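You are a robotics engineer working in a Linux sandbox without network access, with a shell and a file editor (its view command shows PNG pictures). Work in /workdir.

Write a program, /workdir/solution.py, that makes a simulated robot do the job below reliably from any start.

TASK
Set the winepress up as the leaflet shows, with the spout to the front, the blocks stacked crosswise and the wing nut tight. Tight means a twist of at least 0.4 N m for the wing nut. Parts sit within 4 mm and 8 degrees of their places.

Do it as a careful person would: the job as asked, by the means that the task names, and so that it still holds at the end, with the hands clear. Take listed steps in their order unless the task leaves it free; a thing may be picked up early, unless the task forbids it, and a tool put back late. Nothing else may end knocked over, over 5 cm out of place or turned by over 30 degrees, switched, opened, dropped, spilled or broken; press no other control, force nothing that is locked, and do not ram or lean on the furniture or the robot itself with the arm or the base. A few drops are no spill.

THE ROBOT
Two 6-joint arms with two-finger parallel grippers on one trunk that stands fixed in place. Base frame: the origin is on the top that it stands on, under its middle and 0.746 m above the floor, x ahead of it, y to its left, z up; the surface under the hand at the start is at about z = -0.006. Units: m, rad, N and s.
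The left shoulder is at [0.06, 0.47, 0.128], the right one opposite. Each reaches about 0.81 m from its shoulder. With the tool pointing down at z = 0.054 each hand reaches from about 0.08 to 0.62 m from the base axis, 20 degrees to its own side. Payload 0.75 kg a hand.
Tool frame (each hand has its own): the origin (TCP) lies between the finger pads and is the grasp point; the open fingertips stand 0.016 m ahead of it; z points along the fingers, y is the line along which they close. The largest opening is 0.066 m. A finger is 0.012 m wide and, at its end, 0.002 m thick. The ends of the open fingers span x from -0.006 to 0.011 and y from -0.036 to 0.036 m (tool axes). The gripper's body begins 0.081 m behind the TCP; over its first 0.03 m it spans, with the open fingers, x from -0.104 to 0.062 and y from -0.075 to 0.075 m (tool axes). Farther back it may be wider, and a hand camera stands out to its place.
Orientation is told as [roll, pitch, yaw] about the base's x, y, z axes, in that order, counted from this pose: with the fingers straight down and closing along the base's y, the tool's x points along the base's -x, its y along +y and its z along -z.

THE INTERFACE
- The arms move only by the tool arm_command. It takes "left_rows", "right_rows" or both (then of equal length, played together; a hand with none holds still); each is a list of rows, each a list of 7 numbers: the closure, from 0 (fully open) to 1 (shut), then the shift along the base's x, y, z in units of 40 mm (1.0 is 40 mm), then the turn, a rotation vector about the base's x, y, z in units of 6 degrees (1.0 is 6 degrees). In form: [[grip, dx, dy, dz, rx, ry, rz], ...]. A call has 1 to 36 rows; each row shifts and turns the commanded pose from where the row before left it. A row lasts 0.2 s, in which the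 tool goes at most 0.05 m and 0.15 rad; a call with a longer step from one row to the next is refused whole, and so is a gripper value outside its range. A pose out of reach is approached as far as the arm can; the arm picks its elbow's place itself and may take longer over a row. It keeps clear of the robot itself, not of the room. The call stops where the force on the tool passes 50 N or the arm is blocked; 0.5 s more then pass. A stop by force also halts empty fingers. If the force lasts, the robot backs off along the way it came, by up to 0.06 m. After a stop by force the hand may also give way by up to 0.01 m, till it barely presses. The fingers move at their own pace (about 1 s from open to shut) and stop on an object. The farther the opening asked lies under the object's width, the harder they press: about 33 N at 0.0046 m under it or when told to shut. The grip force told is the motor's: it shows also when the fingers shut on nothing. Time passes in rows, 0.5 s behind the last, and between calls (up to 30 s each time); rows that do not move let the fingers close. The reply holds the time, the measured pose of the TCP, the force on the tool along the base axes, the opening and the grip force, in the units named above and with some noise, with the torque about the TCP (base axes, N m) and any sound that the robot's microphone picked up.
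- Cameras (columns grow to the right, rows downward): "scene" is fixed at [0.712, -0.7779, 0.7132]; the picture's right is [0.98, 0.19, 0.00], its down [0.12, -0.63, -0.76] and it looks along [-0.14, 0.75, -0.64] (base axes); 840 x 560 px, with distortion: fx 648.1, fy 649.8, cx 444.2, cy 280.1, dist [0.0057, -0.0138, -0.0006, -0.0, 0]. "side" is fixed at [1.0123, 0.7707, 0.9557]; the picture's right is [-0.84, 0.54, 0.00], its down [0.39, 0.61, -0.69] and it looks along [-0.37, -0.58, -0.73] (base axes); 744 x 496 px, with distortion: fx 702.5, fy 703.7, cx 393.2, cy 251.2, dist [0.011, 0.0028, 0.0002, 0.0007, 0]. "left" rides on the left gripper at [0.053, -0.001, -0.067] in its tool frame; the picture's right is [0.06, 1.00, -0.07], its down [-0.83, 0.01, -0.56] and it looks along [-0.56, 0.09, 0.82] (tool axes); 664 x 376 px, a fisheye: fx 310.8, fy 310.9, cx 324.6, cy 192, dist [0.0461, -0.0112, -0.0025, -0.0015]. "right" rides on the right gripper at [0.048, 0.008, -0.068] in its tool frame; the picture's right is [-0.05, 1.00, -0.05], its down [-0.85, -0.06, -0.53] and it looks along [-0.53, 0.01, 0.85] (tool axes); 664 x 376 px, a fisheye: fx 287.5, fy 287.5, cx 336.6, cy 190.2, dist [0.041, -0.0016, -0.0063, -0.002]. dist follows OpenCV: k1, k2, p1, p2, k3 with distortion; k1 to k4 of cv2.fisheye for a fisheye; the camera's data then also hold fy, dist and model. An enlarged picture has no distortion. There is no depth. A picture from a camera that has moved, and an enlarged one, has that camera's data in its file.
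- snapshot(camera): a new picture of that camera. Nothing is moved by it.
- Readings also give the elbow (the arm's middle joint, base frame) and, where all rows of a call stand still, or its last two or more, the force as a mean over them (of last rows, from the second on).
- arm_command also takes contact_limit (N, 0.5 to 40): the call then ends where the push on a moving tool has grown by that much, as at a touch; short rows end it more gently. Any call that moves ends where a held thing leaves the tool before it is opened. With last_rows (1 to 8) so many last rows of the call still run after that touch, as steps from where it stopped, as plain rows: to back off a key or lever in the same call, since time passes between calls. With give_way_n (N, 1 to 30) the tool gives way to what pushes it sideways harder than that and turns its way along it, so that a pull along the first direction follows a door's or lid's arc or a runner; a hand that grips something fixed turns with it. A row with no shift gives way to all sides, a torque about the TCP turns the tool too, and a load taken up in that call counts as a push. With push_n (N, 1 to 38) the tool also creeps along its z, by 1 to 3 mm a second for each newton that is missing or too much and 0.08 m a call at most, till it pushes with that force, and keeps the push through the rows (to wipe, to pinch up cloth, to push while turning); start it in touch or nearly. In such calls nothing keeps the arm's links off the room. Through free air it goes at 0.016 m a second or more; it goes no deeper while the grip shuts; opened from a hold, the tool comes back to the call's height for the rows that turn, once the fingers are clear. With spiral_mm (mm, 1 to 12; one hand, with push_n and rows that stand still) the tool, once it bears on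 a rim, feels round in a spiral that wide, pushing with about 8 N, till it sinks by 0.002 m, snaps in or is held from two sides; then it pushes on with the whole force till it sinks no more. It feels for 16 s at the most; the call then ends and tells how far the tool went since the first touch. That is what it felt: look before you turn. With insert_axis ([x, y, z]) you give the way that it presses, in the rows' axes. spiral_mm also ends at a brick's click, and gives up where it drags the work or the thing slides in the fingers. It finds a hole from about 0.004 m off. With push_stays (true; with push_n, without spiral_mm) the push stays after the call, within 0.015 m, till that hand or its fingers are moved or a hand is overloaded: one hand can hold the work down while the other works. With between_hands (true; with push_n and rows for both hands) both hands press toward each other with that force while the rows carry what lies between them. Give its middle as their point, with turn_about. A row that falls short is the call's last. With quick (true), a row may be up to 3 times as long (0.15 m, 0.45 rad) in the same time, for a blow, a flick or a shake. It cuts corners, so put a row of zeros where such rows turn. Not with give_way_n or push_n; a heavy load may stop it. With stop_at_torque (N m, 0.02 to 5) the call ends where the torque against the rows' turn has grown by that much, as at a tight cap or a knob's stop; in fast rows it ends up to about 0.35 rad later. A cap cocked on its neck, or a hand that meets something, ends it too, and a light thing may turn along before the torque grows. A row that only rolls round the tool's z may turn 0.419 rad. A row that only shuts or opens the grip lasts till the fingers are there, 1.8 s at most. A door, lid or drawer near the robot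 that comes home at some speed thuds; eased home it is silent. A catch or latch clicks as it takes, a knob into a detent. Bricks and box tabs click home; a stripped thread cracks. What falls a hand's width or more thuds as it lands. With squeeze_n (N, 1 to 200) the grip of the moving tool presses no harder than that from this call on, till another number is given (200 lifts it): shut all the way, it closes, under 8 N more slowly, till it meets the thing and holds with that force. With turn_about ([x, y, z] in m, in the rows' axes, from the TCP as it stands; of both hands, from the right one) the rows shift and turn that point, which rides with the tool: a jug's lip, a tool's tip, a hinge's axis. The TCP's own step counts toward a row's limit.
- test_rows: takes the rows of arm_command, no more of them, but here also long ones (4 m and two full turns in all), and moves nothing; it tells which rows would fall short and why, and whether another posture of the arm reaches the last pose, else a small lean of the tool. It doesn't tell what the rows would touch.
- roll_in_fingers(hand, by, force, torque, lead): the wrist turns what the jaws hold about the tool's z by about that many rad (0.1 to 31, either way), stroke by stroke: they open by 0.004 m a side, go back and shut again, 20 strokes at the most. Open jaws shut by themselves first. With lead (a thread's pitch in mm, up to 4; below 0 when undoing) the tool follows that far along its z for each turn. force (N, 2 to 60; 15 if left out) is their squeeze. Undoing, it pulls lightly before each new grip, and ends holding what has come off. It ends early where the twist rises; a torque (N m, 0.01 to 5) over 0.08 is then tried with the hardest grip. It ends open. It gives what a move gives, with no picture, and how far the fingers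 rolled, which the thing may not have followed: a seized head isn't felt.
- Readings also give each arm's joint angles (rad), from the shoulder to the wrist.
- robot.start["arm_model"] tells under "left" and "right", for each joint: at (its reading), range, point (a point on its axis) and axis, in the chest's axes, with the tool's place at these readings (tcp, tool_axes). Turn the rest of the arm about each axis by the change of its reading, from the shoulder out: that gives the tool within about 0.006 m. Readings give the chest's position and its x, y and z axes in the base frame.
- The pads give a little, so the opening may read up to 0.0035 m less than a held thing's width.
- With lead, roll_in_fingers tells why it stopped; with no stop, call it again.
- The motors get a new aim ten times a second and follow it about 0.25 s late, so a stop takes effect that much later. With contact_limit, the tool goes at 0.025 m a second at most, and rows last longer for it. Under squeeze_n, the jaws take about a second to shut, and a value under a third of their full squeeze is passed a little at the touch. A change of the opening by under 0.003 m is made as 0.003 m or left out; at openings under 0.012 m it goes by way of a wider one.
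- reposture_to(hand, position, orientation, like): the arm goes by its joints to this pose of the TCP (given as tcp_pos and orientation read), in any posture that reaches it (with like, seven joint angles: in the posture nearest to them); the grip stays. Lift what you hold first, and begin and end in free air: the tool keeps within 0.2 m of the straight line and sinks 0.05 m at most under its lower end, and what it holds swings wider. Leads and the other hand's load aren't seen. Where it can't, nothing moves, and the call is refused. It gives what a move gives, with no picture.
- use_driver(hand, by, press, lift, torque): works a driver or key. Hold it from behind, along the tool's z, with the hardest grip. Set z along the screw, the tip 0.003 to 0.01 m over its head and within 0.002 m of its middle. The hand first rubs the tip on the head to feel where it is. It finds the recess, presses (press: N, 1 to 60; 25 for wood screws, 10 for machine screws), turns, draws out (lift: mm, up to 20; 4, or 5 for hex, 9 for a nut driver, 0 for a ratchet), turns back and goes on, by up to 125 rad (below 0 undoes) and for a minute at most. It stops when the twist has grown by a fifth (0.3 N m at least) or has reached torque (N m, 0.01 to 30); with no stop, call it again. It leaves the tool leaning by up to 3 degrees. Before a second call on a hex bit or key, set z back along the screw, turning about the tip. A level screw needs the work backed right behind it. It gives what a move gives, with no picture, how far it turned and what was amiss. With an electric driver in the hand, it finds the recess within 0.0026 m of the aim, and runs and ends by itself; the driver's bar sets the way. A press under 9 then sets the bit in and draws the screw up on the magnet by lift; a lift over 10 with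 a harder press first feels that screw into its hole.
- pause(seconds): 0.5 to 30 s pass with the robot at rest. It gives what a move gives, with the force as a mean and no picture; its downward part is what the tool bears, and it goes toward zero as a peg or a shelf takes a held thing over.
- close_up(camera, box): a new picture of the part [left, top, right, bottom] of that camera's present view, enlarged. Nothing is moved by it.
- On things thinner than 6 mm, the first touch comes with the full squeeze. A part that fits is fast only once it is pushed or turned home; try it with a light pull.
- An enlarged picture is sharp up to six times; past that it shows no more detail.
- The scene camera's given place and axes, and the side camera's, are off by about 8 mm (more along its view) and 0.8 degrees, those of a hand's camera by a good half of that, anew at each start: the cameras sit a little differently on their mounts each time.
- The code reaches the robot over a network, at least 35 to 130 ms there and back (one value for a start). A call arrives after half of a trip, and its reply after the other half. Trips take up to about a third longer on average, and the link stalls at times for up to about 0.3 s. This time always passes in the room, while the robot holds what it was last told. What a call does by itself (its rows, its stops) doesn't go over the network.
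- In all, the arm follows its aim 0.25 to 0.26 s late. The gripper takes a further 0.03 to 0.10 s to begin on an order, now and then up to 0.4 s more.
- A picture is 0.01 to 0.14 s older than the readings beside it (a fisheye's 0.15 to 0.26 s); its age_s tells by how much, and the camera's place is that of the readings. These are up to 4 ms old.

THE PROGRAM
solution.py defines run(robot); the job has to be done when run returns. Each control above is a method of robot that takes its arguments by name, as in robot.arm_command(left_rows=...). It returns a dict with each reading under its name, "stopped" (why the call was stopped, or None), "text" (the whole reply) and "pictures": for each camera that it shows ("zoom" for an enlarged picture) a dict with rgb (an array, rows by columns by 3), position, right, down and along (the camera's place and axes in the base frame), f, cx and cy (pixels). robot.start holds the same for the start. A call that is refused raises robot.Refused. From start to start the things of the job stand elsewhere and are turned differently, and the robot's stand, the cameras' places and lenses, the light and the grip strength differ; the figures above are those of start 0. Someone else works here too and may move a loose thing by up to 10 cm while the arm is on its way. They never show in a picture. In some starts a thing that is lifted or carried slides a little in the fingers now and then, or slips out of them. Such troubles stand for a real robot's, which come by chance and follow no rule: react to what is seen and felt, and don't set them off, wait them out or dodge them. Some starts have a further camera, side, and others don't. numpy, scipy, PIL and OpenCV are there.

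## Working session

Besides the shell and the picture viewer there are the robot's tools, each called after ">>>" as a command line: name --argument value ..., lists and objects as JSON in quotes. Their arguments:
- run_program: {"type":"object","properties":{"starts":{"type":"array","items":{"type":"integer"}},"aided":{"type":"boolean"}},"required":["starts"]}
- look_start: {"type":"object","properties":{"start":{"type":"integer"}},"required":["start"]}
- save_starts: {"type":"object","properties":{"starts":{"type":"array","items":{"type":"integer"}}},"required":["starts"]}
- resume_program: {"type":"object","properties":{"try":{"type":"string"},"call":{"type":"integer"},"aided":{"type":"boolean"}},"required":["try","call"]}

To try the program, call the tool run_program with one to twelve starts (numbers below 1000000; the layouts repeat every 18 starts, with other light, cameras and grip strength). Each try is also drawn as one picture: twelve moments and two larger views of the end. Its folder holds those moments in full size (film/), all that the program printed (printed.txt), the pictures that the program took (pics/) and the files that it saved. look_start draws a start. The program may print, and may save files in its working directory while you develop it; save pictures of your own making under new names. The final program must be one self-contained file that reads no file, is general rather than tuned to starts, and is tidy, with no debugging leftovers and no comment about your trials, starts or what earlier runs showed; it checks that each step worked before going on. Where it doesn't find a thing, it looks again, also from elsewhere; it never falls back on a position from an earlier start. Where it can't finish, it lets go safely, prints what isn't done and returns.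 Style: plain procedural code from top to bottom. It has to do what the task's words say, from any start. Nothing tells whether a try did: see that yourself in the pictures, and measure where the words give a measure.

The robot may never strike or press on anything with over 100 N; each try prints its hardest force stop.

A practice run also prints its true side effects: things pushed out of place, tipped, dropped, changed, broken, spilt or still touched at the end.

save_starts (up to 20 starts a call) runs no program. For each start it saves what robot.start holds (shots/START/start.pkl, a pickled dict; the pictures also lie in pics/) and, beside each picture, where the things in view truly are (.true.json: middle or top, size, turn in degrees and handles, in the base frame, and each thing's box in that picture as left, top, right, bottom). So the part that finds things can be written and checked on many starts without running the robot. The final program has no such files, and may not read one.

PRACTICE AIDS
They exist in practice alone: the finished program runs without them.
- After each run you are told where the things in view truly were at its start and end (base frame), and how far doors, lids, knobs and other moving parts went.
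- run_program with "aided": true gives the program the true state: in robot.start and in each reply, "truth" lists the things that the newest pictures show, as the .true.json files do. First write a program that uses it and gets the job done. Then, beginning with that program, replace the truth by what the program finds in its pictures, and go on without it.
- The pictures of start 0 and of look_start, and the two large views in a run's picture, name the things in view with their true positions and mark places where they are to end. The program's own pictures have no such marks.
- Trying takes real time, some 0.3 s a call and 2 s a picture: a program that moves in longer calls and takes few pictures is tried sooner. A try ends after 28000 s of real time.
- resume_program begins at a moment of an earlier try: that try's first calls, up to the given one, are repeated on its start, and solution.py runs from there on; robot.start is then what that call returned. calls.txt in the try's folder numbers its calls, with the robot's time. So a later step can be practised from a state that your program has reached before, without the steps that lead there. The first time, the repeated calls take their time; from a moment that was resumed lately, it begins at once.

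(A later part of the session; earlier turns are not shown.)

```bash
cd /workdir && sed -n 1,78p src/f_plan.py; grep -n '"nut"' src/b_shapes.py src/g_search.py | cut -c1-220
```

```text
# ---------------------------------------------------------------- choosing grips

WIDTHS = {"pan": [0.003], "basket": [0.004], "moon": [0.014], "block": [0.02], "plate": [0.0282], "nut": [0.03, 0.0093], "stand": [0.0116]}
SEAT = {"pan": 0.034, "basket": 0.038, "moon": 0.095, "lower": 0.125, "upper": 0.145, "plate": 0.165, "nut": 0.1975}
TILTS = np.array([-30, -15, 0, 15, 27, 37, 45, 52, 61]) * DEG
MEETING_POINT = np.array([0.35, 0, 0.26])


def pinches(what):
    """Where a kind of thing can be pinched: (x, y, z) in mm, the azimuth along the pinched faces in degrees, and a cost."""
    around = range(0, 360, 15)
    if what == "pan":
        return [(*swept((75.5, 15.5), np.array([a * DEG]))[0], a + side, 0) for a in around if abs(a - 270) > 20 for side in (90, -90)]
    if what == "basket":
        return [(*swept((51.4, 68), np.array([a * DEG]))[0], a + side, 0) for a in around if 20 < a % 180 < 160 for side in (90, -90)]
    if what == "moon":
        return [(25, y, 24, a, (y / 35) ** 2) for y in (-22, -11, 0, 11, 22) for a in (90, -90)]
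    if what == "block":
        return [(x, 0, 11.5, a, (x / 50) ** 2) for x in (-32, -22, -11, 0, 11, 22, 32) for a in (0, 180)]
    if what in ("plate", "stand"):
        return [(0, 0, 18 if what == "plate" else 50, a, 0) for a in around]
    hub = [(0, 0, 13, a + side, (a / 35) ** 2) for a in (-30, -15, 0, 15, 30) for side in (0, 180)]
    return hub + [(x, 0, 25, a, 1.5) for x in (-35, 35) for a in (0, 180)]


def grips(name, lean=0.0):
    """All grips as tool poses in the thing's axes, leaning sideways by so much, and their costs."""
    table = np.array(pinches(kind(name)))
    pinch = frame(table[:, :3] * scale() / 1000) @ about(Z, table[:, 3] * DEG) @ about(X, lean)
    poses = pinch[:, None] @ pointing(0, TILTS) @ frame(-PAD)
    return poses.reshape(-1, 4, 4), (table[:, 4:] + ((TILTS - 0.4) / 1.0) ** 2).ravel()


def opening_for(name):
    """Wide enough to pass a thing, but for a half moon in the basket no wider than the rim allows."""
    return max(WIDTHS[kind(name)]) * scale() + (0.0075 if name in MOONS and from_spindle(name) < 0.04 else 0.012)


def holding(hand, pose):
    """The tool's pose that gives the held part this pose."""
    return pose @ inverse(state["belief"][held(hand)])


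def hover_height(name, goal):
    """How far over its place, given in the stand's axes, a part is lined up."""
    if kind(name) == "moon":
        return 0.027
    return SPINDLE_TOP * scale() - goal[2, 3] + 0.007 if norm(goal[:2, 3]) < 0.008 else 0.012


def backed_off(pose):
    """From where a hand looks at its grip before it takes it, and where it goes after letting go."""
    return raised(pose, 0.025) @ frame(Z * -0.045)


def poised(pose):
    """From where a hand has its last look, just short of its grip."""
    return raised(pose, 0.016) @ frame(Z * -0.01)


def overload(joints, mass):
    """A cost that grows as lifting this mass takes the shoulder to the end of its strength."""
    upper, fore, pose = links("left", joints)
    elbow, wrist, tcp = [norm((at - upper)[..., :2, 3]) for at in (fore, fore @ frame(X * FOREARM), pose)]
    return np.fmax((7 * elbow + 15 * wrist + (4 + 11.8 * mass) * tcp - 15) / 0.4, 0) ** 2


def strains(poses, rise, mass, spare):
    """The strain for each hand at tool poses and on the way up from them."""
    ways, result = (poses, backed_off(poses), *[raised(poses, height) for height in np.arange(rise, 0, -0.07)]), []
    for hand in HANDS:
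        joints = [joints_for(hand, way) for way in ways]
        result.append(strain(np.array(joints), spare * (1 + mass)).max(0) + overload(joints[0], mass))
    return np.stack(result, -2)


def on_own_side(poses, spare):
    """For each hand, whether at these tool poses it leaves the other side of the meeting point free."""
src/b_shapes.py:32:    "nut": shape(lathe([(5.9, 0.5), (14.7, 0.5), (14.7, 22.2), (5.9, 22.2)]), fin(WING, 9.3, 0), fin(WING, 9.3, 180)),
src/b_shapes.py:41:PARTS = ("pan", "basket", *LOOSE_FITS, "plate", "nut")
src/b_shapes.py:43:MASS = {"pan": 0.14, "basket": 0.6, "moon": 0.04, "block": 0.02, "plate": 0.2, "nut": 0.1, "stand": 0.0}
src/g_search.py:6:            "block": (180, 6, 0.7), "nut": (180, 10, 0.58), "moon": (360, 10, 0.62)}
```

```bash
cd /workdir && export OMP_NUM_THREADS=1 OPENBLAS_NUM_THREADS=1; grep -v "arm_command$\|snapshot$\|close_up$" runs/041_start7[26]/calls.txt | head -5; for r in runs/0[234]*; do [ -f $r/log.txt ] && awk -v r=${r:5} '/PICK/{p=$4" "$5" "$1} /put_on|put_down|hold_out|line_up/{w=$3} /held thing left|has slipped|not in the fingers|left the fingers/{if($3!="PRINT"||$0!~/held thing/)print r,$1,p,w,substr($0,index($0,$3),70)}' $r/log.txt; done; grep -n "^WING" src/b_shapes.py; python3 - <<'E'
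exec(open('/workdir/dev/off.py').read())
for n in range(18):
    st,T,s=start_of(n); p=T['nut'][0]; h=min(HANDS,key=lambda h:norm(p[:3,3]-SHOULDER[h])); b=inverse(T['board'][0])@p
    print(n,h[0],'r%.3f off%.0f'%(norm((p[:3,3]-SHOULDER[h])[:2]),wrapped(heading(p)-bearing(h,p[:3,3]),np.pi)/DEG),np.round(b[:3,3]*1e3),end=' | ')
E
echo; grep -n "def over_board" -A5 src/*.py; grep -n "^BOARD" src/*.py
```

```text
024_start30 c235 basket left c227 put_down STOPPED stopped in row 6 (left hand): the held thing left the tool; th
030_start55 c586 nut right c573 put_on STOPPED stopped in row 3 (right hand): the held thing left the tool; t
030_start55 c661 nut right c603 line_up STOPPED stopped in row 14 (left hand): the held thing left the tool; t
030_start56 c630 nut right c573 line_up STOPPED stopped in row 17 (left hand): the held thing left the tool; t
030_start58 c534 nut right c480 line_up STOPPED stopped in row 8 (left hand): the held thing left the tool; th
038_start63 c55 pan right c45 put_on STOPPED stopped in row 6 (right hand): the held thing left the tool; t
038_start67 c126 basket left c115 put_on STOPPED stopped in row 6 (left hand): the held thing left the tool; th
20:WING = [(14, 4.7), (42.3, 12.8), (44.4, 16.8), (44.4, 30.1), (40.5, 33.5), (29.9, 33.5), (14, 20.6)]
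0 r r0.636 off-74 [-138. -105.    0.] | 1 r r0.643 off-78 [-152.  -87.   -1.] | 2 r r0.665 off62 [-163.  -99.    0.] | 3 r r0.563 off-61 [-164. -105.   -1.] | 4 r r0.621 off76 [-215. -109.   -0.] | 5 r r0.653 off68 [-149. -118.   -0.] | 6 r r0.663 off-31 [-121.  -95.    0.] | 7 r r0.584 off-11 [-206. -110.   -0.] | 8 r r0.659 off10 [-104. -110.   -0.] | 9 r r0.646 off36 [ -74. -100.    1.] | 10 r r0.691 off-39 [-196. -106.    1.] | 11 r r0.654 off-32 [-101.  -97.   -0.] | 12 r r0.675 off89 [-132. -106.    0.] | 13 r r0.635 off-29 [-200. -114.   -0.] | 14 r r0.604 off85 [-213.  -95.   -1.] | 15 r r0.735 off63 [-105. -126.   -0.] | 16 r r0.538 off61 [-202.  -83.    0.] | 17 r r0.634 off67 [-193. -100.    0.] | 
src/e_motion.py:139:def over_board(points, border=0.0):
src/e_motion.py-140-    return (np.abs(apply(inverse(place("board")), points)[..., :2]) < factors("board")[:2] * BOARD_SIZE / 2 - border).all(-1)
src/e_motion.py-141-
src/e_motion.py-142-
src/e_motion.py-143-def clearance(points, tree, horizon):
src/e_motion.py-144-    ground = place("board")[2, 3] - 0.0115 * ~over_board(points, -0.005) if known(["board"]) else 0.02
src/b_shapes.py:45:BOARD_SIZE = np.array([0.81, 0.308])
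```

View /workdir/runs/041_start76/film.png

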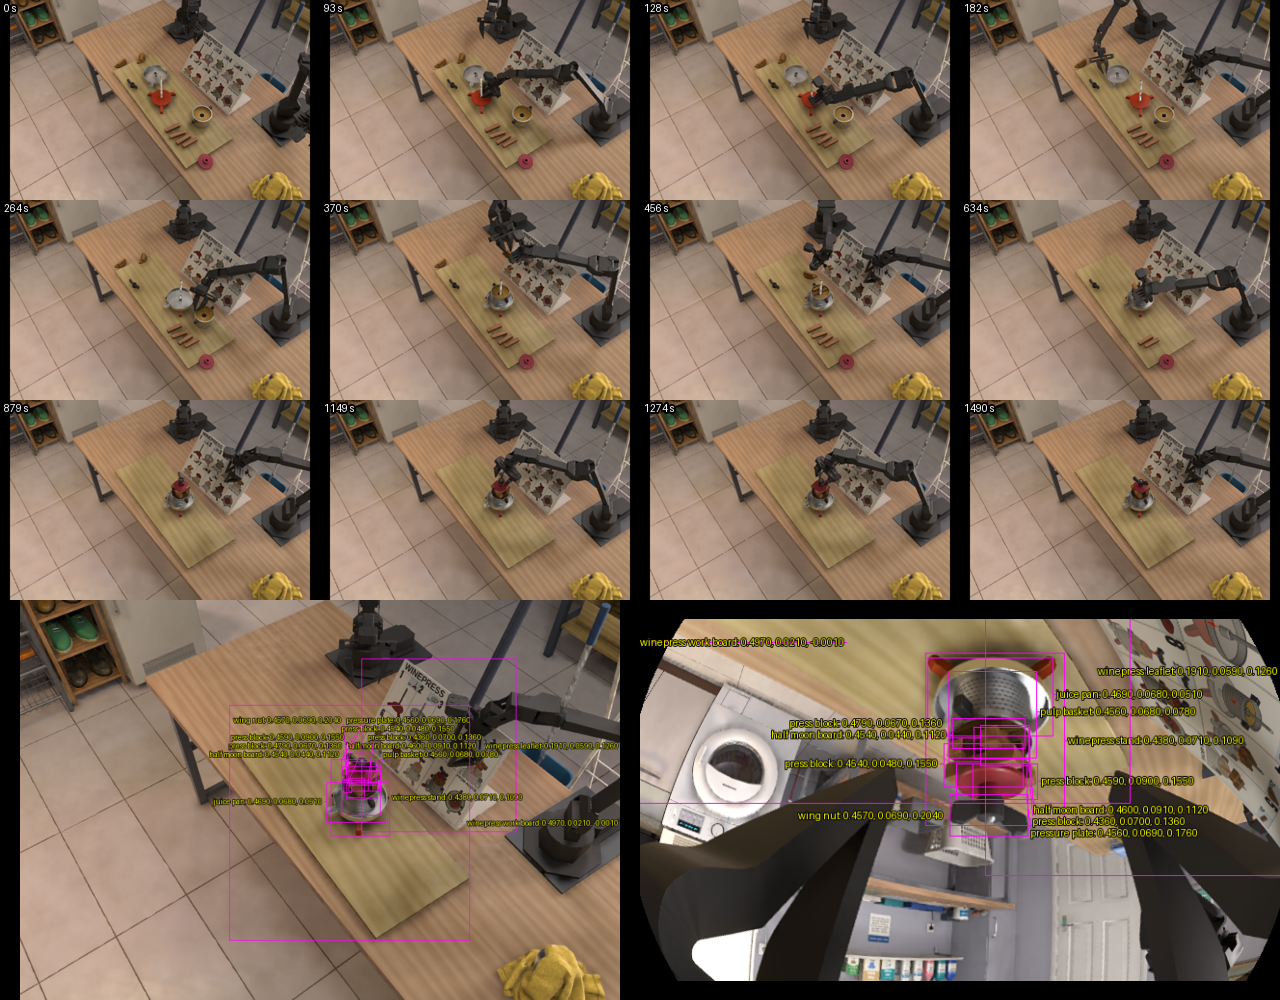

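```bash
cd /workdir && export OMP_NUM_THREADS=1 OPENBLAS_NUM_THREADS=1; sed -n 1,75p src/h_nut.py; grep -n "def rest_on" -A16 src/*.py | cut -d- -f3- ; grep -n "^SLID\|rest_on(" src/*.py | cut -c1-150; grep -n "def loosen" -A14 src/*.py | cut -d- -f3-; python3 dev/same.py 041_start72 .49 .0 .1 .16 6 039 042 046 053 062 078
```

```text
# ---------------------------------------------------------------- sliding the stand

def slide_costs(shifts):
    """For each shift of the stand a cost that grows with its length, near other things and near the board's edge."""
    outline, tree = np.vstack([skin("stand")[:300], swept((0.085, 0.05), np.arange(0, 6.3, 0.15))]), obstacles("stand")
    free = np.min([tree.query(apply(frame(shifts * part) @ place("stand"), outline), distance_upper_bound=0.05)[0].min(1) for part in (0.5, 1)], 0)
    feet = apply(frame(shifts) @ place("stand"), swept((0.095 * scale(), 0), LEGS * DEG))
    return 0.3 * norm(shifts) + 0.015 * (norm(shifts) > 0.001) + 3 * np.maximum(0.03 - free, 0) + ~over_board(feet, 0.014).all(1)


def reach_to(hand, shifts):
    return norm((place("stand")[:3, 3] + shifts - SHOULDER[hand])[..., :2])


def sliding_grip(way):
    """The hand and the grip that best take the stand through these poses."""
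    (level, costs), tree, found = grips("stand"), obstacles("stand"), [(12, None, None)]
    for hand in HANDS:
        tools = way[:, None] @ level
        total = costs + strain(joints_for(hand, np.concatenate([tools, backed_off(tools)]))).max(0)
        usable = np.flatnonzero(np.isfinite(total))
        if len(usable):
            total[usable] += grip_crowding("stand", way[0], hand, tools[0, usable], 0, tree)
            found.append((total.min(), hand, level[total.argmin()]))
    return min(found, key=lambda choice: choice[0])[1:]


def slide_stand(shift):
    """Slides the bare stand by its spindle, and looks at it every few centimetres. The aim leads by what the drag holds back."""
    way = frame(np.linspace(0, 1, int(norm(shift) / 0.06) + 2)[:, None] * shift) @ place("stand")
    hand, grip = sliding_grip(way)
    if hand is None:
        raise Trouble("there is no free grip on the stand")
    stand_by(other(hand), [raised(pose @ grip, height) for pose in way for height in (0, 0.1)])
    grasp("stand", hand, grip)
    poses, lag = way[1:] @ inverse(way[0]) @ tool(hand), np.zeros(3)
    for pose in [*poses, poses[-1]]:
        before, aim = tool(hand), frame(lag) @ pose
        glide(hand, aim, 0.005)
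        lag = (difference(aim, tool(hand)) * FLAT)[:3] / 2
        state["belief"]["stand"] = nudged(before, difference(tool(hand), before) * FLAT) @ inverse(before) @ place("stand")
        loosen(["stand"], 0.003 * SLID)
        loosen(known(("board", "stand", *PARTS)), 0.002 * FLAT)
        if not sees("stand", hand, "scene"):
            raise Trouble("the stand did not come along")
    release(hand, "stand")
    loosen(["stand"], 0.002 * SLID)
    sees("stand", hand, other(hand), "scene")


def shut_in(name, shift):
    """Whether a block would be much harder to take once the stand is shifted and bears the pan and the basket."""
    poses, present = aside(name, place("stand")[:3, 3] + shift), saved()
    now = best_plan(name, inverse(place("stand")) @ poses)[0]
    state["belief"]["stand"] = frame(shift) @ place("stand")
    for part in known(("pan", "basket")):
        state["belief"][part] = on_stand(places(part)[0][0])
    later = best_plan(name, inverse(place("stand")) @ poses)[0]
    state.update(present)
    return later > now + 2


def slide_between_arms():
    """Slides the stand to where both arms reach over it, the one with the basket best. A block that it would shut in is moved first."""
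    shifts = np.array([(x, y, 0) for x in range(-12, 13) for y in range(-12, 13) if np.hypot(x, y) < 12.5]) * 0.01
    near, far = [reach_to(hand, shifts) for hand in sorted(HANDS, key=lambda hand: norm(SHOULDER[hand] - middle_of("basket")))]
    shift = shifts[(2 * np.maximum(near - 0.58, 0) + np.maximum(far - 0.625, 0) + slide_costs(shifts)).argmin()]
    for name in sorted(known(BLOCKS), key=lambda name: (not carrier(name), from_spindle(name)))[:2]:
        if carrier(name) or shut_in(name, shift):
            move_aside(name, place("stand")[:3, 3] + shift)
    if norm(shift) > 0.001:
        slide_stand(shift)


# ---------------------------------------------------------------- the nut
src/b_shapes.py:252:def rest_on(name, support, height, centred=1.0):
    """Tells the filter that a thing lies level so high above another's origin, and how near to its axis."""
    pose = place(name)
    rows = (inverse(twist(pose[:3, 3])) @ (influence(name) - influence(support)))[:5]
    rows[2, entry("size").start] = -height
    noise = np.diag([centred, centred, 0.0005, 0.004, 0.004]) ** 2
    gain = state["doubt"] @ rows.T @ np.linalg.inv(rows @ state["doubt"] @ rows.T + noise)
    miss = difference(place(support) @ frame(Z * height * scale()), pose)[:5]
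    miss[2] += miss[:2] @ place(support)[:2, 2]
    state["belief"] = corrected(state["belief"], gain @ miss)
    state["doubt"] = state["doubt"] - gain @ rows @ state["doubt"]


def note(reply):
    """Takes new readings. The part of an arm's error that goes with its posture fades as it moves."""
    before = {hand: read_joints(hand) for hand in HANDS}
    state["reply"] = reply
src/b_shapes.py:102:SLID = np.array([1, 1, 0, 0, 0, 15])
src/b_shapes.py:252:def rest_on(name, support, height, centred=1.0):
src/g_skills.py:194:    rest_on(name, "board", 0)
src/b_shapes.py:233:def loosen(names, spread, pivot=None):
    """Allows that these things have moved together by about so much."""
    motion = twist(place(names[0])[:3, 3] if pivot is None else pivot) * spread
    root = np.zeros((len(state["doubt"]), 6))
    for name in names:
        root[entry(name)] = np.linalg.solve(influence(name)[:, entry(name)], motion)
    state["doubt"] = state["doubt"] + root @ root.T


def hand_over(name, hand):
    """From now on the thing moves with this hand, or with none."""
    pose, before = place(name), influence(name)
    state["holder"][name] = hand
    state["belief"][name] = inverse(tool(hand)) @ pose if hand else pose
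    after, change = influence(name), np.eye(len(state["doubt"]))
```

View /workdir/tmp/a.png

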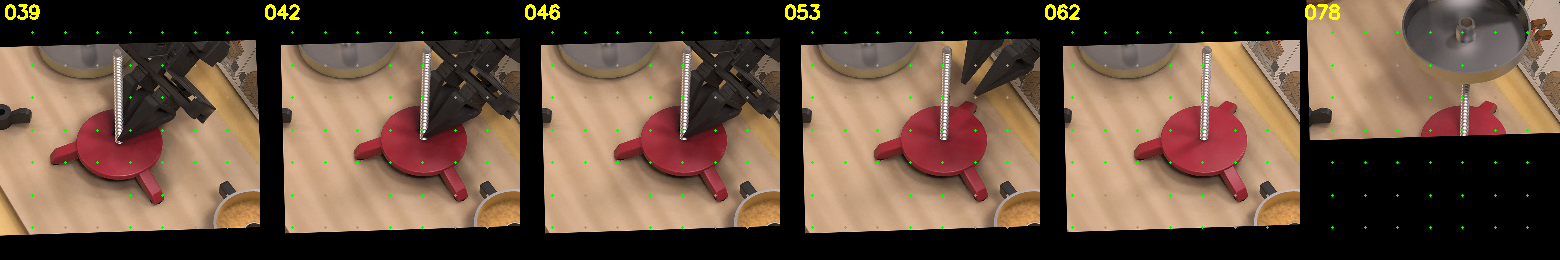

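```bash
cd /workdir && export OMP_NUM_THREADS=1 OPENBLAS_NUM_THREADS=1; cat > tmp/t42.py <<'E'
exec(open('/workdir/dev/off.py').read())
import re
np.set_printoptions(precision=1,suppress=True,linewidth=200)
for d in sorted(sum([glob.glob(f'runs/{a}*') for a in sys.argv[1:]],[])):
    L=open(d+'/log.txt').read().split('\n'); R={}
    for l in L:
        m=re.search(r'SITS True (block \d).*true \[(.*?)\] y(-?\d+).*err \[(.*?)\]',l)
        if m: R[m[1]]=np.array((m[2]+' '+m[4]).split(),float)
    A=np.mean(list(R.values()),0); restore(d[5:],'step_plate'); Rz=place('stand')[:3,:3]
    J=influence('stand'); 
    end=[l for l in L if 'MISPLACED' in l][-1]; y=[int(round(wrapped(float(a)*DEG,np.pi/2)/DEG)) for a in re.findall(r'bl\(\S+ y(-?\d+)\)',end)]
    print(d[5:],'true',(Rz@A[:3])[:2],'err',Rz@A[3:],'tilt mrad',Rz[:2,2]*1e3,'sd',np.sqrt(np.diag(J@state['doubt']@J.T))[3:5]*1e3,'s %.3f'%scale(),y)
E
python3 tmp/t42.py 038 039 043; python3 dev/same.py 041_start72 .45 .1 .12 .25 6 107 125 128 147 153 175
```

```text
038_start61 true [-0.3 -0.2] err [ 0.3  0.1 -0.2] tilt mrad [-1.3 -2.2] sd [1.3 1.3] s 0.973 [0, 0, 1, 0]
038_start63 true [ 0.2 -0.1] err [ 0.5 -0.5  0.3] tilt mrad [ 0.7 -1.4] sd [1.3 1.4] s 0.971 [-1, -1, -1, -1]
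038_start66 true [0.5 0.2] err [-0.4  0.2  0.8] tilt mrad [-1.9 -0.9] sd [1.3 1.4] s 0.959 [0, -1, -1, -1]
038_start67 true [0.8 0.5] err [-0.5 -0.5  0.5] tilt mrad [0.6 2.3] sd [1.3 1.4] s 0.966 [-1, -4, -3, -3]
038_start69 true [ 0.3 -1.1] err [-0.1  0.7  0.3] tilt mrad [-0.6 -2.6] sd [1.4 1.5] s 0.979 [-2, -3, -3, -3]
038_start70 true [ 0.1 -0.8] err [0.  0.4 0.3] tilt mrad [ 0.1 -2.1] sd [1.1 1.3] s 0.957 [-1, -1, -1, -1]
039_start60 true [ 0.7 -0.6] err [ 0.1 -0.1 -0.4] tilt mrad [ 2.4 -0.5] sd [1.4 1.5] s 0.994 [-2, -1, -2, -2]
039_start62 true [ 0.  -1.2] err [-0.1  0.5  0.2] tilt mrad [-0.5 -1.4] sd [1.3 1.4] s 0.982 [0, 0, 0, 0]
039_start64 true [ 1.  -0.7] err [-0.5  0.4  0.6] tilt mrad [-1.1 -2.4] sd [1.3 1.5] s 0.986 [-2, -4, -3, -4]
039_start65 true [ 1.8 -0.3] err [-0.4 -0.1  0.6] tilt mrad [3.4 0.7] sd [1.3 1.4] s 0.987 [0, 1, 0, 0]
039_start68 true [ 0.1 -0.5] err [ 0.2 -0.1 -0.1] tilt mrad [-0.1  1.3] sd [1.3 1.4] s 0.955 [-1, -1, -2, -1]
039_start71 true [-0.3 -0.1] err [ 0.3 -0.6  0. ] tilt mrad [-1.   0.2] sd [1.3 1.4] s 0.991 [-1, -2, -1, -1]
043_start72 true [ 0.3 -0.7] err [-0.1  0.4 -0.1] tilt mrad [-0.9 -1.3] sd [1.4 1.4] s 0.930 [0, 0, 0, 0]
043_start73 true [ 0.6 -0.5] err [0.3 0.2 0.3] tilt mrad [1.9 1.4] sd [1.4 1.5] s 0.944 [-2, -7, -3, -3]
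043_start90 true [-0.1  0.1] err [ 0.  -0.7 -0.5] tilt mrad [-1.2 -1. ] sd [1.3 1.4] s 0.929 [0, 0, 0, 0]
043_start91 true [ 0.8 -1. ] err [0.  0.6 0.2] tilt mrad [1.3 1.3] sd [1.4 1.5] s 0.943 [-1, 0, 0, 0]
```

View /workdir/tmp/a.png

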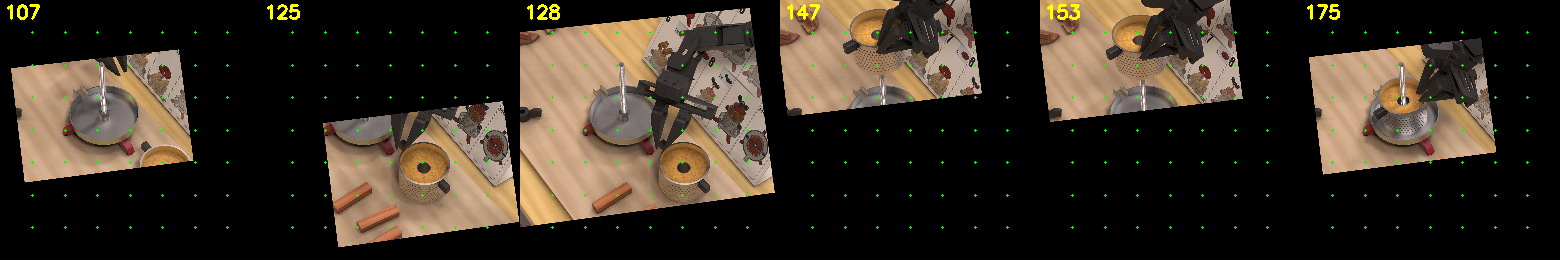

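```bash
cd /workdir && export OMP_NUM_THREADS=1 OPENBLAS_NUM_THREADS=1; for f in picture prepared camera_pose middle_of; do grep -h "^def $f(" -A22 src/*.py | awk 'NR>1&&/^def |^# --/{exit}1' | grep -v '^$'; done
```

```text
def picture(camera, centre=None, radius=None):
    """A new picture: the whole view, or enlarged around a point. None if the point is out of view."""
    if centre is None:
        return prepared(state["robot"].snapshot(camera=camera)["pictures"][camera], camera)
    lens, point = state["lenses"][camera], apply(inverse(place(eye(camera))), centre)
    middle, size = project(lens, point), np.array(lens["rgb"].shape[1::-1])
    if point[2] < 0.02 or not in_picture(lens, middle):
        return None
    half = np.clip(lens["f"] * radius / norm(point), 40, 160)
    corners = np.r_[np.maximum(middle - half, 0), np.minimum(middle + half, size)]
    return prepared(state["robot"].close_up(camera=camera, box=[int(c) for c in corners])["pictures"]["zoom"], camera)
def prepared(shot, camera):
    """Adds a picture's Lab colours, their slopes, and the edges' directions as vectors of the doubled angle."""
    colours = cv2.cvtColor(shot["rgb"].astype(np.float32) / 255, cv2.COLOR_RGB2Lab)
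    smooth = cv2.GaussianBlur(colours * np.float32([1, 1.5, 1.5]), (0, 0), 0.7)
    across, down = cv2.Sobel(smooth, -1, 1, 0) / 8, cv2.Sobel(smooth, -1, 0, 1) / 8
    tensor = np.dstack([(across ** 2 - down ** 2).sum(2), 2 * (across * down).sum(2), (across ** 2 + down ** 2).sum(2)])
    tensor = cv2.GaussianBlur(tensor, (0, 0), 0.8)
    grain = float(np.clip(3 * np.median(tensor[::4, ::4, 2]), 1.5, 6))
    return dict(shot, camera=camera, reply=state["reply"], across=across, down=down, grain=grain,
                directions=tensor[..., :2] / (cv2.dilate(tensor[..., 2], np.ones((3, 3))) + 2 * grain)[..., None])
def camera_pose(picture):
    axes = np.array([picture["right"], picture["down"], picture["along"]]).T
    return frame(picture["position"], Rotation.from_matrix(axes).as_matrix())
def middle_of(name):
    return apply(place(name), skin(name).mean(0))
```

```bash
cd /workdir && export OMP_NUM_THREADS=1 OPENBLAS_NUM_THREADS=1; cat > tmp/t43.py <<'E'
# per seated step: torque / nut angle rel. stand / worst block yaw / worst block distance
exec(open('/workdir/dev/off.py').read())
for d in sorted(sum([glob.glob(f'runs/{a}*') for a in sys.argv[1:]],[])):
    L=[l for l in open(d+'/log.txt').read().split('\n') if 'WIND' in l]
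    if not L: continue
    restore(d[5:],'end'); s=scale(); c0,c1=[int(l.split()[0][1:]) for l in L[-2:]]; tq=L[-1].split(' gap')[0].split()[4:-1]; o=[]; n0=None
    for f in sorted(glob.glob(d+'/p0*.pkl')):
        if c0<int(f[-8:-4])<=c1:
            D=pickle.load(open(f,'rb'))
            if D['view']['camera']!='scene': continue
            T=true_poses(D['truth'],s)[0]
            if 'stand' not in T: o.append('?'); continue
            S=inverse(T['stand'][0]); B=[S@p for k,(p,_) in T.items() if kind(k)=='block']; G=[g for st in('lower','upper') for sl in places(st) for g in sl]
            n=heading(S@T['nut'][0]) if 'nut' in T else np.nan; n0=n if n0 is None or np.isnan(n0) else n0
            o.append('%.0f/%.0f/%.1f'%(-wrapped(n-n0)/DEG,max([-wrapped(heading(b),np.pi/2)/DEG for b in B],default=np.nan),max([min(norm((b-g)[:3,3]) for g in G) for b in B],default=np.nan)*1e3))
    print(d[-2:],*[f'{a}:{b}' for a,b in zip(tq+['end'],o)])
E
python3 tmp/t43.py 038 039 043
```

```text
61 32:-0/1/1.9 42:5/-0/1.9 58:10/-0/1.9 80:14/-0/1.8 74:20/-0/2.0 89:24/-0/1.7 end:24/-0/1.7
63 17:-0/0/1.5 26:5/0/1.7 31:10/0/1.7 40:15/0/1.9 42:19/1/2.0 38:23/1/1.7 54:27/1/1.7 26:28/1/1.4 60:30/1/1.4 72:35/1/1.5 96:40/1/2.0 end:41/1/2.2
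66 -3:-0/0/1.7 19:1/0/1.7 20:6/0/1.6 31:11/0/1.7 40:16/0/1.7 47:21/0/1.7 56:25/0/1.7 61:30/0/1.7 68:35/0/1.8 83:40/1/1.7 end:40/1/1.7
67 1:-0/1/1.4 27:3/1/1.4 38:9/1/1.6 52:13/2/2.1 57:18/2/2.1 71:22/2/2.2 64:28/2/1.4 70:33/3/1.7 82:37/3/1.7 end:37/4/1.7
69 -2:-0/-0/1.7 19:2/1/1.7 22:8/1/1.7 34:12/1/1.7 46:17/2/1.7 50:22/2/1.7 49:25/2/2.1 64:28/3/1.7 35:29/3/2.1 end:29/3/2.1
70
60 26:-0/0/1.4 22:4/0/1.6 31:8/0/1.0 33:13/1/1.8 43:17/1/1.9 44:22/1/1.8 44:26/2/1.9 60:30/2/2.7 55:33/2/2.4 80:34/2/1.8 end:34/2/3.0
62 27:-0/-0/1.4 36:5/-0/1.4 32:9/-0/1.4 44:14/-0/1.4 46:19/-0/1.4 52:24/-0/2.3 61:29/-0/1.4 82:33/-0/2.3 end:34/-0/2.3
64 30:-0/2/2.3 25:5/2/2.3 28:9/2/3.0 39:13/2/3.1 49:18/2/3.0 35:22/3/3.0 45:24/3/3.0 55:28/4/2.8 58:30/4/2.8 end:31/4/2.8
65 5:-0/1/3.3 22:4/1/3.3 36:9/1/2.5 40:14/1/2.5 54:18/1/3.3 76:23/1/3.3 72:28/1/3.3 101:31/0/2.9 end:32/0/3.3
68 -1:-0/1/3.3 34:4/1/3.3 45:10/1/3.3 44:13/0/3.2 61:18/1/3.2 24:19/1/3.1 48:23/1/3.1 60:28/1/3.1 71:32/1/3.7 36:34/2/2.9 end:34/2/2.9
71 -6:-0/1/1.6 22:1/1/1.6 32:7/1/1.6 36:11/0/1.4 41:15/0/1.4 48:20/1/1.2 57:25/1/1.8 62:30/1/1.4 60:33/1/2.1 73:38/1/2.0 82:39/2/1.3 end:39/2/1.3
72 21:-0/-0/0.9 19:6/-0/1.5 19:10/-0/1.5 28:13/-0/1.1 24:18/-0/1.4 41:22/-0/1.3 43:27/-0/1.5 39:32/0/0.9 59:36/0/0.9 43:40/0/1.0 64:43/-0/1.3 end:43/-0/1.3
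73 41:-0/3/2.4 53:4/4/3.4 47:8/4/3.0 53:13/5/3.0 55:18/5/3.0 77:22/6/3.0 69:27/6/3.0 75:32/6/3.0 94:36/6/2.9 end:36/7/2.9
90 -5:-0/1/1.7 31:1/-0/1.7 60:5/-0/1.7 75:10/-0/1.7 48:10/-0/1.6 65:12/-0/2.4 end:12/-0/2.0
```

```bash
cd /workdir && export OMP_NUM_THREADS=1 OPENBLAS_NUM_THREADS=1; cp -r src tmp/src_bak8; cat dev/ed.py; cat dev/fake.py | cut -c1-220; for f in strain crowding find_again discover; do grep -h "^def $f(" -A32 src/*.py | awk 'NR>1&&/^def |^# --/{exit}1' | grep -v '^$'; done
```

```text
import re,glob
def _find(pred):
    hits=[p for p in sorted(glob.glob('/workdir/src/*.py')) if pred(open(p).read())]
    assert len(hits)==1,hits
    return hits[0],open(hits[0]).read()
def sub(a,b):
    try: p,s=_find(lambda s:a in s)
    except AssertionError as e: raise SystemExit(f'NOT UNIQUE {e}: {a}')
    assert s.count(a)==1,a
    open(p,'w').write(s.replace(a,b))
def redef(name,new):
    pat=re.compile(r'^def %s\(.*?\n\n\n|^def %s\(.*\Z'%(name,name),re.S|re.M)
    p,s=_find(lambda s:pat.search(s)); open(p,'w').write(pat.sub(lambda m:new.strip('\n')+'\n\n\n' if new else '',s,1))
# fake.py N...: runs the whole program with perfect arms and sight (planning and control flow only)
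exec(open('dev/off.py').read())
class Refused(Exception): pass
def setq(h,q):
    p=links(h,q)[2]; r={k:v for k,v in state['reply'].items() if k not in HANDS}
    state['reply']=dict(r,**{f'{h}_tcp_pos':p[:3,3],f'{h}_orientation':Rotation.from_matrix((p@FINGERS_DOWN)[:3,:3]).as_euler('xyz'),f'{h}_joint angles':np.insert(q*JOINT_SIGNS[h],2,0)})
def drive(h,path): assert np.isfinite(np.array(path)).all(),'nan path'; setq(h,np.array(path[-1])); N[0]+=1
def send(h,steps):
    state['reply']=dict(state['reply'],**{f'{h}_finger_gap':max((1-state['closure'][h])*.066,WIDTHS[kind(G[0])][0]*scale()-.001 if G[0] else 0)})
_grasp=grasp; G=[None]; N=[0]; OUT=[]
def grasp(n,h,g):
    G[0]=n; OUT.append(f"{'>' if carrier(n) else n[:2]}{h[0].upper()}{np.degrees(np.arccos(min(1,-g[2,2]))):.0f}")
    q=joints_for(h,np.array([place(n)@g,backed_off(place(n)@g)])); 
    for k in known(THINGS[1:]):
        if k!=n:
            c,r=body(h,q,opening_for(n)); d=(cKDTree(apply(place(k),skin(k))).query(c)[0]-r).min()
            if d<.006 and n not in stack(): OUT.append(f'<{k[:2]}{"*"*(k in stack())}{d*1e3:.0f}>')
    try: _grasp(n,h,g)
    finally: G[0]=None
_put_down=put_down
def put_down(*a): OUT.append('~'); _put_down(*a)
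_best=best_plan
def best_plan(*a):
    r=_best(*a)
    if r[0]>4: OUT.append('(%.1f)'%r[0])
    return r
def picture(c,*a): return dict(camera=c,reply=state['reply'])
def learn(v,*a):
    m=dict.fromkeys(known(THINGS[2:]),.7); state['matches'].update(m); return m
def fit(*a): pass
def jumped(*a): return {}
def best_turned(n,p,v,*a):
    if n!='nut' or n in stack(): return p
    OUT.append('point'); h=min(HANDS,key=lambda h:norm(p[:3,3]-SHOULDER[h])); return p@about(Z,bearing(h,p[:3,3])-heading(p))
def prepared(*a): pass
def weigh(h): pass
def paleness(v): return [2,1,1]
def find_things(*a):
    state['belief']['size'][0]=s
    for k in THINGS[2:]:
        if not known([k]): assume(k,T[k][0],[.001]*6)
def find_board(v): assume('board',T['board'][0],[.001]*6)
def find_leaflet(v): assume('leaflet',T['leaflet'][0],[.001]*6)
TW=[0]
def motor_torques(h): return np.r_[0,0,0,0,0,.08+max(0,-(difference(place('nut'),place('plate'))[2]-.023*scale())/PITCH/DEG*.012)]
def fake(n):
    global T,s
    st,T,s=start_of(n); t=time.time(); OUT.clear(); N[0]=TW[0]=0
    run(types.SimpleNamespace(start=st,Refused=Refused)); _print(n,*OUT,N[0],'moves %.0fs'%(time.time()-t),flush=True)
_print=print
def print(a): OUT.append('OK' if 'is set up' in a else '['+a+']')
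exec(open(os.environ['PATCH']).read() if 'PATCH' in os.environ else '')
if __name__=='__main__':
    for n in sys.argv[1:]: fake(int(n))
def strain(joints, spare=1.0):
    """A cost that grows toward the joints' limits, the stretched elbow and the straight wrist, and is infinite at them."""
    room = np.minimum(joints - LOWEST, HIGHEST - joints) - spare * np.array([0.1, 0.03, 0.13, 0.15, 0.12, 0.15])
    cost = (np.maximum(1 - room / [0.3, 0.15, 0.25, 0.8, 0.25, 0.5], 0) ** 2) @ [1, 1, 2, 1, 1, 1]
    return np.where((room > 0).all(-1), cost, np.inf)
def crowding(hand, joints, opening, tree):
    """For each posture a cost that is 0 with room to spare and passes 1 about where the arm touches something."""
    tips, balls, radii = room(hand, joints, opening, tree, 0.004)
    return 0.5 * (np.maximum(1 - tips / 0.004, 0) ** 2).sum(1) + 2 * (np.maximum(1 - balls / (0.45 * radii), 0) ** 2).sum(1)
def find_again(name, hand):
    """Makes sure from nearby that a thing and its neighbours still are where they were."""
    loosen([name], 0.001 * SLID)
    if not sees(name, hand):
        state["matches"][name] = 0
    check_places(hand)
def discover(what, views, sure):
    """Finds those missing things of a kind that match at least this well in these pictures."""
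    if what != "stand" and not known(["stand"]):
        return
    missing, tried = [name for name in THINGS if kind(name) == what and not known([name])], []
    ranked = sorted((found for view in views for name in missing[:1] for found in candidates(view, name)), key=lambda found: -found[0])
    for score, pose, view in ranked[:8 + 6 * len(missing)]:
        if not any(match > SEARCHES[what][2] and norm(difference(pose, fitted)[:2]) < 0.008 for match, fitted, _ in tried):
            in_order = sorted(views, key=lambda further: further is not view)
            match, fitted = trial(missing[0], pose, in_order)
            if match:
                match, fitted = trial(missing[0], best_turned(what, fitted, views) if what in ("stand", "basket", "pan") else fitted, in_order)
            tried.append((match, fitted, in_order))
    for match, fitted, in_order in sorted(tried, key=lambda found: -found[0]):
        if missing and match > sure and not overlaps(what, fitted):
            name = missing.pop(0)
            state["matches"][name] = suppose(name, fitted, in_order)
```

```bash
cd /workdir && export OMP_NUM_THREADS=1 OPENBLAS_NUM_THREADS=1; cat > tmp/e20.py <<'E'
exec(open('dev/ed.py').read())
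redef('cranking','''
def cranking(azimuth, tilt, angles, height=0.0):
    """Tool poses of this azimuth and tilt that put the shut fingertips on the circle of the nut's wings, at these angles."""
    tips = place("nut")[:3, 3] + swept((0.035 * scale(), 0.022 * scale() + height), angles)
    return frame(tips) @ pointing(azimuth, tilt) @ frame(-FINGERTIP)
''')
redef('points_nut','''
def points_nut():
    """Pushes the lying nut round until a wing points at the nearer shoulder. Tells whether there was a need and a way.

    A wing is pushed away rather than drawn near, since fingers that reach over it bear on its top and may tip the nut.
    """
    hand = min(HANDS, key=lambda hand: norm(place("nut")[:3, 3] - SHOULDER[hand]))
    far, tree, ways = bearing(hand, place("nut")[:3, 3]), obstacles("nut"), []
    off = wrapped(heading(place("nut")) - far, np.pi)
    for turning, drawn, tilt in product((off, off - np.sign(off) * np.pi), (0, 1), np.arange(36, 70, 4) * DEG):
        angles = far + drawn * np.pi + np.sign(turning) * np.linspace(abs(turning) + 42 * DEG, 17 * DEG, int(abs(turning) / (8 * DEG)) + 5)
        joints = joints_for(hand, cranking(far, tilt, angles))
        if np.isfinite(strain(joints, 0.5)).all():
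            cost = (strain(joints, 0.5) + 3 * crowding(hand, joints, 0, tree)).max() + tilt / (40 * DEG)
            ways += [(cost + abs(turning) * (1 + 3 * drawn), tilt, angles)] if cost < 6 else []
    if abs(off) < 25 * DEG or not ways:
        return False
    _, tilt, angles = min(ways, key=lambda way: way[0])
    stand_by(other(hand), cranking(far, tilt, angles))
    open_to(hand, FULL_OPENING)
    travel(hand, backed_off(cranking(far, tilt, angles)[0]))
    find_again("nut", hand)
    open_to(hand, 0)
    glide(hand, cranking(far, tilt, angles, 0.028)[0])
    settle(hand, cranking(far, tilt, angles)[0], 0.004, 0.003)
    drive(hand, joints_for(hand, cranking(far, tilt, np.r_[angles[1:], angles[-2:-6:-1]])))
    back_off(hand)
    open_to(hand, FULL_OPENING)
    del state["belief"]["nut"]
    survey()
    return True
''')
sub('import cv2\n','from itertools import product\n\nimport cv2\n')
E
python3 tmp/e20.py && python3 build.py dev/tools.py dev/hooks.py; cp tmp/final_v1.py solution.py; cat > tmp/t44.py <<'E'
exec(open('/workdir/dev/off.py').read())
for r in sys.argv[1:]:
    restore(r,'step_nut'); hand='right'; far,tree=bearing(hand,place('nut')[:3,3]),obstacles('nut'); off=wrapped(heading(place('nut'))-far,np.pi); o=[]
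    for turning,drawn in product((off,off-np.sign(off)*np.pi),(0,1)):
        c=[]
        for tilt in np.arange(36,70,4)*DEG:
            angles=far+drawn*np.pi+np.sign(turning)*np.linspace(abs(turning)+42*DEG,17*DEG,int(abs(turning)/(8*DEG))+5); q=joints_for(hand,cranking(far,tilt,angles))
            if np.isfinite(strain(q,.5)).all(): c.append(((strain(q,.5)+3*crowding(hand,q,0,tree)).max()+tilt/40/DEG,tilt/DEG,strain(q,.5).max()))
        o.append('%s%.0f:'%('PD'[drawn],turning/DEG)+('%.1f t%.0f s%.1f'%min(c) if c else '-'))
    print(r,'r%.3f'%norm((place('nut')[:3,3]-SHOULDER[hand])[:2]),' | '.join(o))
E
python3 tmp/t44.py 043_start91 043_start72 038_start66 038_start69 039_start60 039_start64 039_start71 039_start68; sed -n 1,75p src/g_search.py | cut -c1-170; for f in forget check_places; do grep -h "^def $f(" -A32 src/*.py | awk 'NR>1&&/^def |^# --/{exit}1' | grep -v '^$'; done
```

```text
043_start91 r0.646 P-77:1.0 t40 s0.0 | D-77:5.6 t36 s0.0 | P103:5.5 t36 s0.6 | D103:1.0 t40 s0.0
043_start72 r0.630 P-74:0.9 t36 s0.0 | D-74:0.9 t36 s0.0 | P106:0.9 t36 s0.0 | D106:0.9 t36 s0.0
038_start66 r0.673 P89:3.0 t44 s1.9 | D89:1.8 t48 s0.6 | P-91:1.8 t48 s0.6 | D-91:1.9 t44 s0.8
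038_start69 r0.735 P63:- | D63:- | P-117:- | D-117:-
039_start60 r0.662 P-32:1.2 t44 s0.1 | D-32:85.9 t44 s0.5 | P148:141.4 t44 s0.6 | D148:1.6 t44 s0.5
039_start64 r0.697 P-40:2.2 t52 s0.9 | D-40:1.2 t44 s0.1 | P140:- | D140:-
039_start71 r0.634 P67:1.0 t36 s0.1 | D67:0.9 t36 s0.0 | P-113:1.0 t36 s0.1 | D-113:1.0 t36 s0.1
039_start68 r0.606 P86:0.9 t36 s0.0 | D86:1.0 t36 s0.1 | P-94:0.9 t36 s0.0 | D-94:1.0 t36 s0.1
# ---------------------------------------------------------------- finding things

SEARCHED = np.array([[0.15, -0.7], [0.8, 0.7]])
# For each kind: the turn after which it looks alike, the step of the turns to try, and a match that leaves no doubt.
SEARCHES = {"stand": (120, 12, 0.65), "basket": (180, 12, 0.6), "pan": (360, 12, 0.48), "plate": (1, 1, 0.6),
            "block": (180, 6, 0.7), "nut": (180, 10, 0.58), "moon": (360, 10, 0.62)}
CELL = 0.0025
SURE_MATCH = 0.42


def seen_from_above(view, height):
    """A picture's edge directions as they would lie on a level plane at this height, over the searched area."""
    y, x = np.meshgrid(*[np.arange(*SEARCHED[:, axis], CELL) for axis in (1, 0)], indexing="ij")
    points = apply(inverse(place(eye(view["camera"]))), np.dstack([x, y, np.full(x.shape, height)]))
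    pixels = project(view, points)
    inside = (in_picture(view, pixels) & (points[..., 2] > 0.02)).astype(np.uint8)
    smooth = cv2.GaussianBlur(view["rgb"], (0, 0), 0.3 * CELL * view["f"] / np.median(norm(points[::9, ::9])))
    directions = prepared({"rgb": sample(smooth, pixels)}, None)["directions"] * cv2.erode(inside, np.ones((5, 5)))[..., None]
    return cv2.GaussianBlur(directions, (0, 0), 0.7) - 0.7 * cv2.GaussianBlur(directions, (0, 0), 5)


def candidates(view, name):
    """The upright poses at which the top edges of a thing agree best with a picture, with their scores."""
    note(view["reply"])
    model, ground = SHAPES[kind(name)], place("stand")[2, 3] if known(["stand"]) else 0.006
    on_top = model["sharp"] & (np.abs(model["along"][:, 2]) < 0.7) & (np.maximum(model["face_a"][:, 2], model["face_b"][:, 2]) > 0.7)
    points, along = model["points"][on_top] * factors(name), model["along"][on_top]
    layers, reach = np.round(points[:, 2] / 0.008), int(norm(points[:, :2]).max() / CELL) + 2
    fields = {layer: cv2.split(seen_from_above(view, ground + points[layers == layer, 2].mean())) for layer in np.unique(layers)}
    turns, scores = about(Z, np.arange(0, *SEARCHES[kind(name)][:2]) * DEG), []
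    for turned in turns:
        cells = np.round(apply(turned, points)[:, 1::-1] / CELL).astype(int) + reach
        wanted, score = doubled(unit(np.cross(apply(turned, along), Z))) / len(points), 0
        for layer, channels in fields.items():
            template = np.zeros((2 * reach + 1, 2 * reach + 1, 2), np.float32)
            np.add.at(template, tuple(cells[layers == layer].T), wanted[layers == layer])
            score += sum(cv2.filter2D(field, -1, part, borderType=cv2.BORDER_CONSTANT) for field, part in zip(channels, cv2.split(template)))
        scores.append(score)
    best = np.max(scores, 0)
    peaks = np.nonzero((best == cv2.dilate(best, np.ones((5, 5)))) & (best > 0.08))
    poses = frame(np.c_[SEARCHED[0] + CELL * np.c_[peaks[::-1]], np.full(len(peaks[0]), ground)]) @ turns[np.argmax(scores, 0)[peaks]]
    probes = apply(inverse(place(eye(view["camera"]))) @ poses, skin(name)[:12])
    possible = (hidden(probes.reshape(-1, 3), screens(view["camera"])).reshape(-1, 12).mean(1) < 0.45) & ~overlaps(name, poses)
    return [(score, pose, view) for score, pose in zip(best[peaks][possible], poses[possible])]


def overlaps(name, poses, things=THINGS[2:], share=0.15):
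    """For each pose, whether a thing would cover the same ground there as another one of these, with more than a share of it."""
    taken = np.vstack([-X] + [apply(place(thing), skin(thing)) for thing in known(things) if thing != name and not carrier(thing)])
    return np.isfinite(cKDTree(taken[:, :2]).query(apply(poses, skin(name)[:100])[..., :2], distance_upper_bound=0.0015)[0]).mean(-1) > share


def enter(name, pose):
    """Starts a thing's entry at a pose that was found in pictures which have been fitted to the stand."""
    assume(name, pose, np.array([0.009, 0.009, 0, 0, 0, 0.05]) * (name == "stand"))
    tied = np.eye(len(state["doubt"]))
    tied[entry(name)] = np.linalg.solve(influence(name)[:, entry(name)], influence("stand"))
    state["doubt"] = tied @ state["doubt"] @ tied.T


def suppose(name, pose, views):
    """Starts a thing at a pose and fits it to these pictures in their order. Gives how well it matches on average."""
    enter(name, pose)
    swing = 0.007 / norm(skin(name)[:, :2]).max()
    tilt, matches = swing if name in PARTS else 0.002, []
    loosen([name], np.array([0.008, 0.008, 0.006, tilt, tilt, swing]), middle_of(name))
    for view in views:
        note(view["reply"])
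        matches += fit(view, [name]).values()
        if np.mean(matches or [0]) < GOOD_MATCH:
            return 0.0
    return np.mean(matches)


def trial(name, pose, views):
def forget(names):
    for name in names:
        del state["belief"][name], state["matches"][name]
    raise Trouble(f"the {kind(names[0])} is not where it was")
def check_places(hand):
    """Looks again at whatever matched poorly of late. A part that is gone is forgotten, and the press is sought nearby."""
    for name in known(THINGS[2:]):
        doubted = state["matches"].get(name, 1) < POOR_MATCH and not carrier(name) and name not in state["seats"]
        if doubted and not sees(name, hand, "scene"):
            if name == "stand":
                sees(name, other(hand), "scene", hand, jump=FAR_JUMP)
                raise Trouble("the stand is not where it was")
            forget([name])
```

```bash
cd /workdir && export OMP_NUM_THREADS=1 OPENBLAS_NUM_THREADS=1; cat > tmp/t45.py <<'E'
exec(open('/workdir/dev/off.py').read())
np.set_printoptions(precision=1,suppress=True,linewidth=200)
restore('038_start69','step_nut'); hand='right'; far,tree=bearing(hand,place('nut')[:3,3]),obstacles('nut'); tl=np.arange(48,80,3); print(tl)
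for a in (0,17,30,45,60,80,105,130,163):
    q=joints_for(hand,np.array([cranking(far,t*DEG,np.array([far+a*DEG]))[0] for t in tl])); ok=np.isfinite(q).all(1); c=np.full(len(tl),np.nan); c[ok]=crowding(hand,q[ok],0,tree) if ok.any() else 0
    print(a,strain(q,.5),c)
for off in range(0,91,10):
    p=place('nut'); state['belief']['nut']=p@about(Z,far+off*DEG-heading(p)); r=best_plan('nut',places('nut')[0]); print(off,'%.1f'%r[0],r[2] is not None and (apply(r[2],PAD)*1e3,np.degrees(np.arccos(-r[2][2,2])).round(),np.degrees(np.arctan2(r[2][1,2],r[2][0,2])).round()))
print(norm((place('nut')[:3,3]-SHOULDER['left'])[:2]),wrapped(-81*DEG-bearing('left',place('nut')[:3,3]),np.pi)/DEG)
E
python3 tmp/t45.py
```

```text
[48 51 54 57 60 63 66 69 72 75 78]
0 [inf inf inf inf inf inf inf inf inf inf inf] [ nan  nan  0.   0.   0.   0.   1.1  7.5 19.4 36.6 59.9]
17 [inf inf inf inf inf inf inf inf inf inf inf] [ nan  nan  0.   0.   0.   0.   1.1  7.5 19.4 36.6 59.9]
30 [inf inf inf inf inf inf inf inf inf inf inf] [ nan  0.   0.   0.   0.   0.   1.1  7.5 19.4 36.6 60.1]
45 [inf inf inf inf inf inf inf inf inf inf inf] [ nan  0.   0.   0.1  0.3  0.5  1.6  8.  20.  37.8 62.3]
60 [inf inf inf inf 2.7 inf inf inf inf inf inf] [ 0.   0.1  0.7  1.4  2.4  3.4  5.2 12.1 24.4 41.7 66.8]
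80 [inf inf inf 1.7 inf inf inf inf inf inf inf] [ 0.2  0.7  1.9  3.7  5.7  7.4  9.8 17.2 29.9 47.1 71.2]
105 [inf 1.2 0.9 1.1 inf inf inf inf inf inf inf] [ 0.1  0.6  1.4  2.8  4.2  5.4  7.2 14.1 26.1 43.  66. ]
130 [0.6 0.4 0.7 inf inf inf inf inf inf inf inf] [ 0.   0.   0.   0.1  0.1  0.1  1.2  7.6 19.5 36.7 60. ]
163 [0.1 0.4 1.  inf inf inf inf inf inf inf inf] [ 0.   0.   0.   0.   0.   0.   1.1  7.5 19.4 36.6 59.9]
0 5.9 (array([-34.2,  -0. ,  24.5]), np.float64(45.0), np.float64(0.0))
10 2.7 (array([-34.2,  -0. ,  24.5]), np.float64(52.0), np.float64(-0.0))
20 2.1 (array([-34.2,   0. ,  24.5]), np.float64(61.0), np.float64(0.0))
30 3.1 (array([-34.2,  -0. ,  24.5]), np.float64(61.0), np.float64(-0.0))
40 inf False
50 inf False
60 inf False
70 inf False
80 inf False
90 inf False
0.7801308753894489 -40.51778698117156
```

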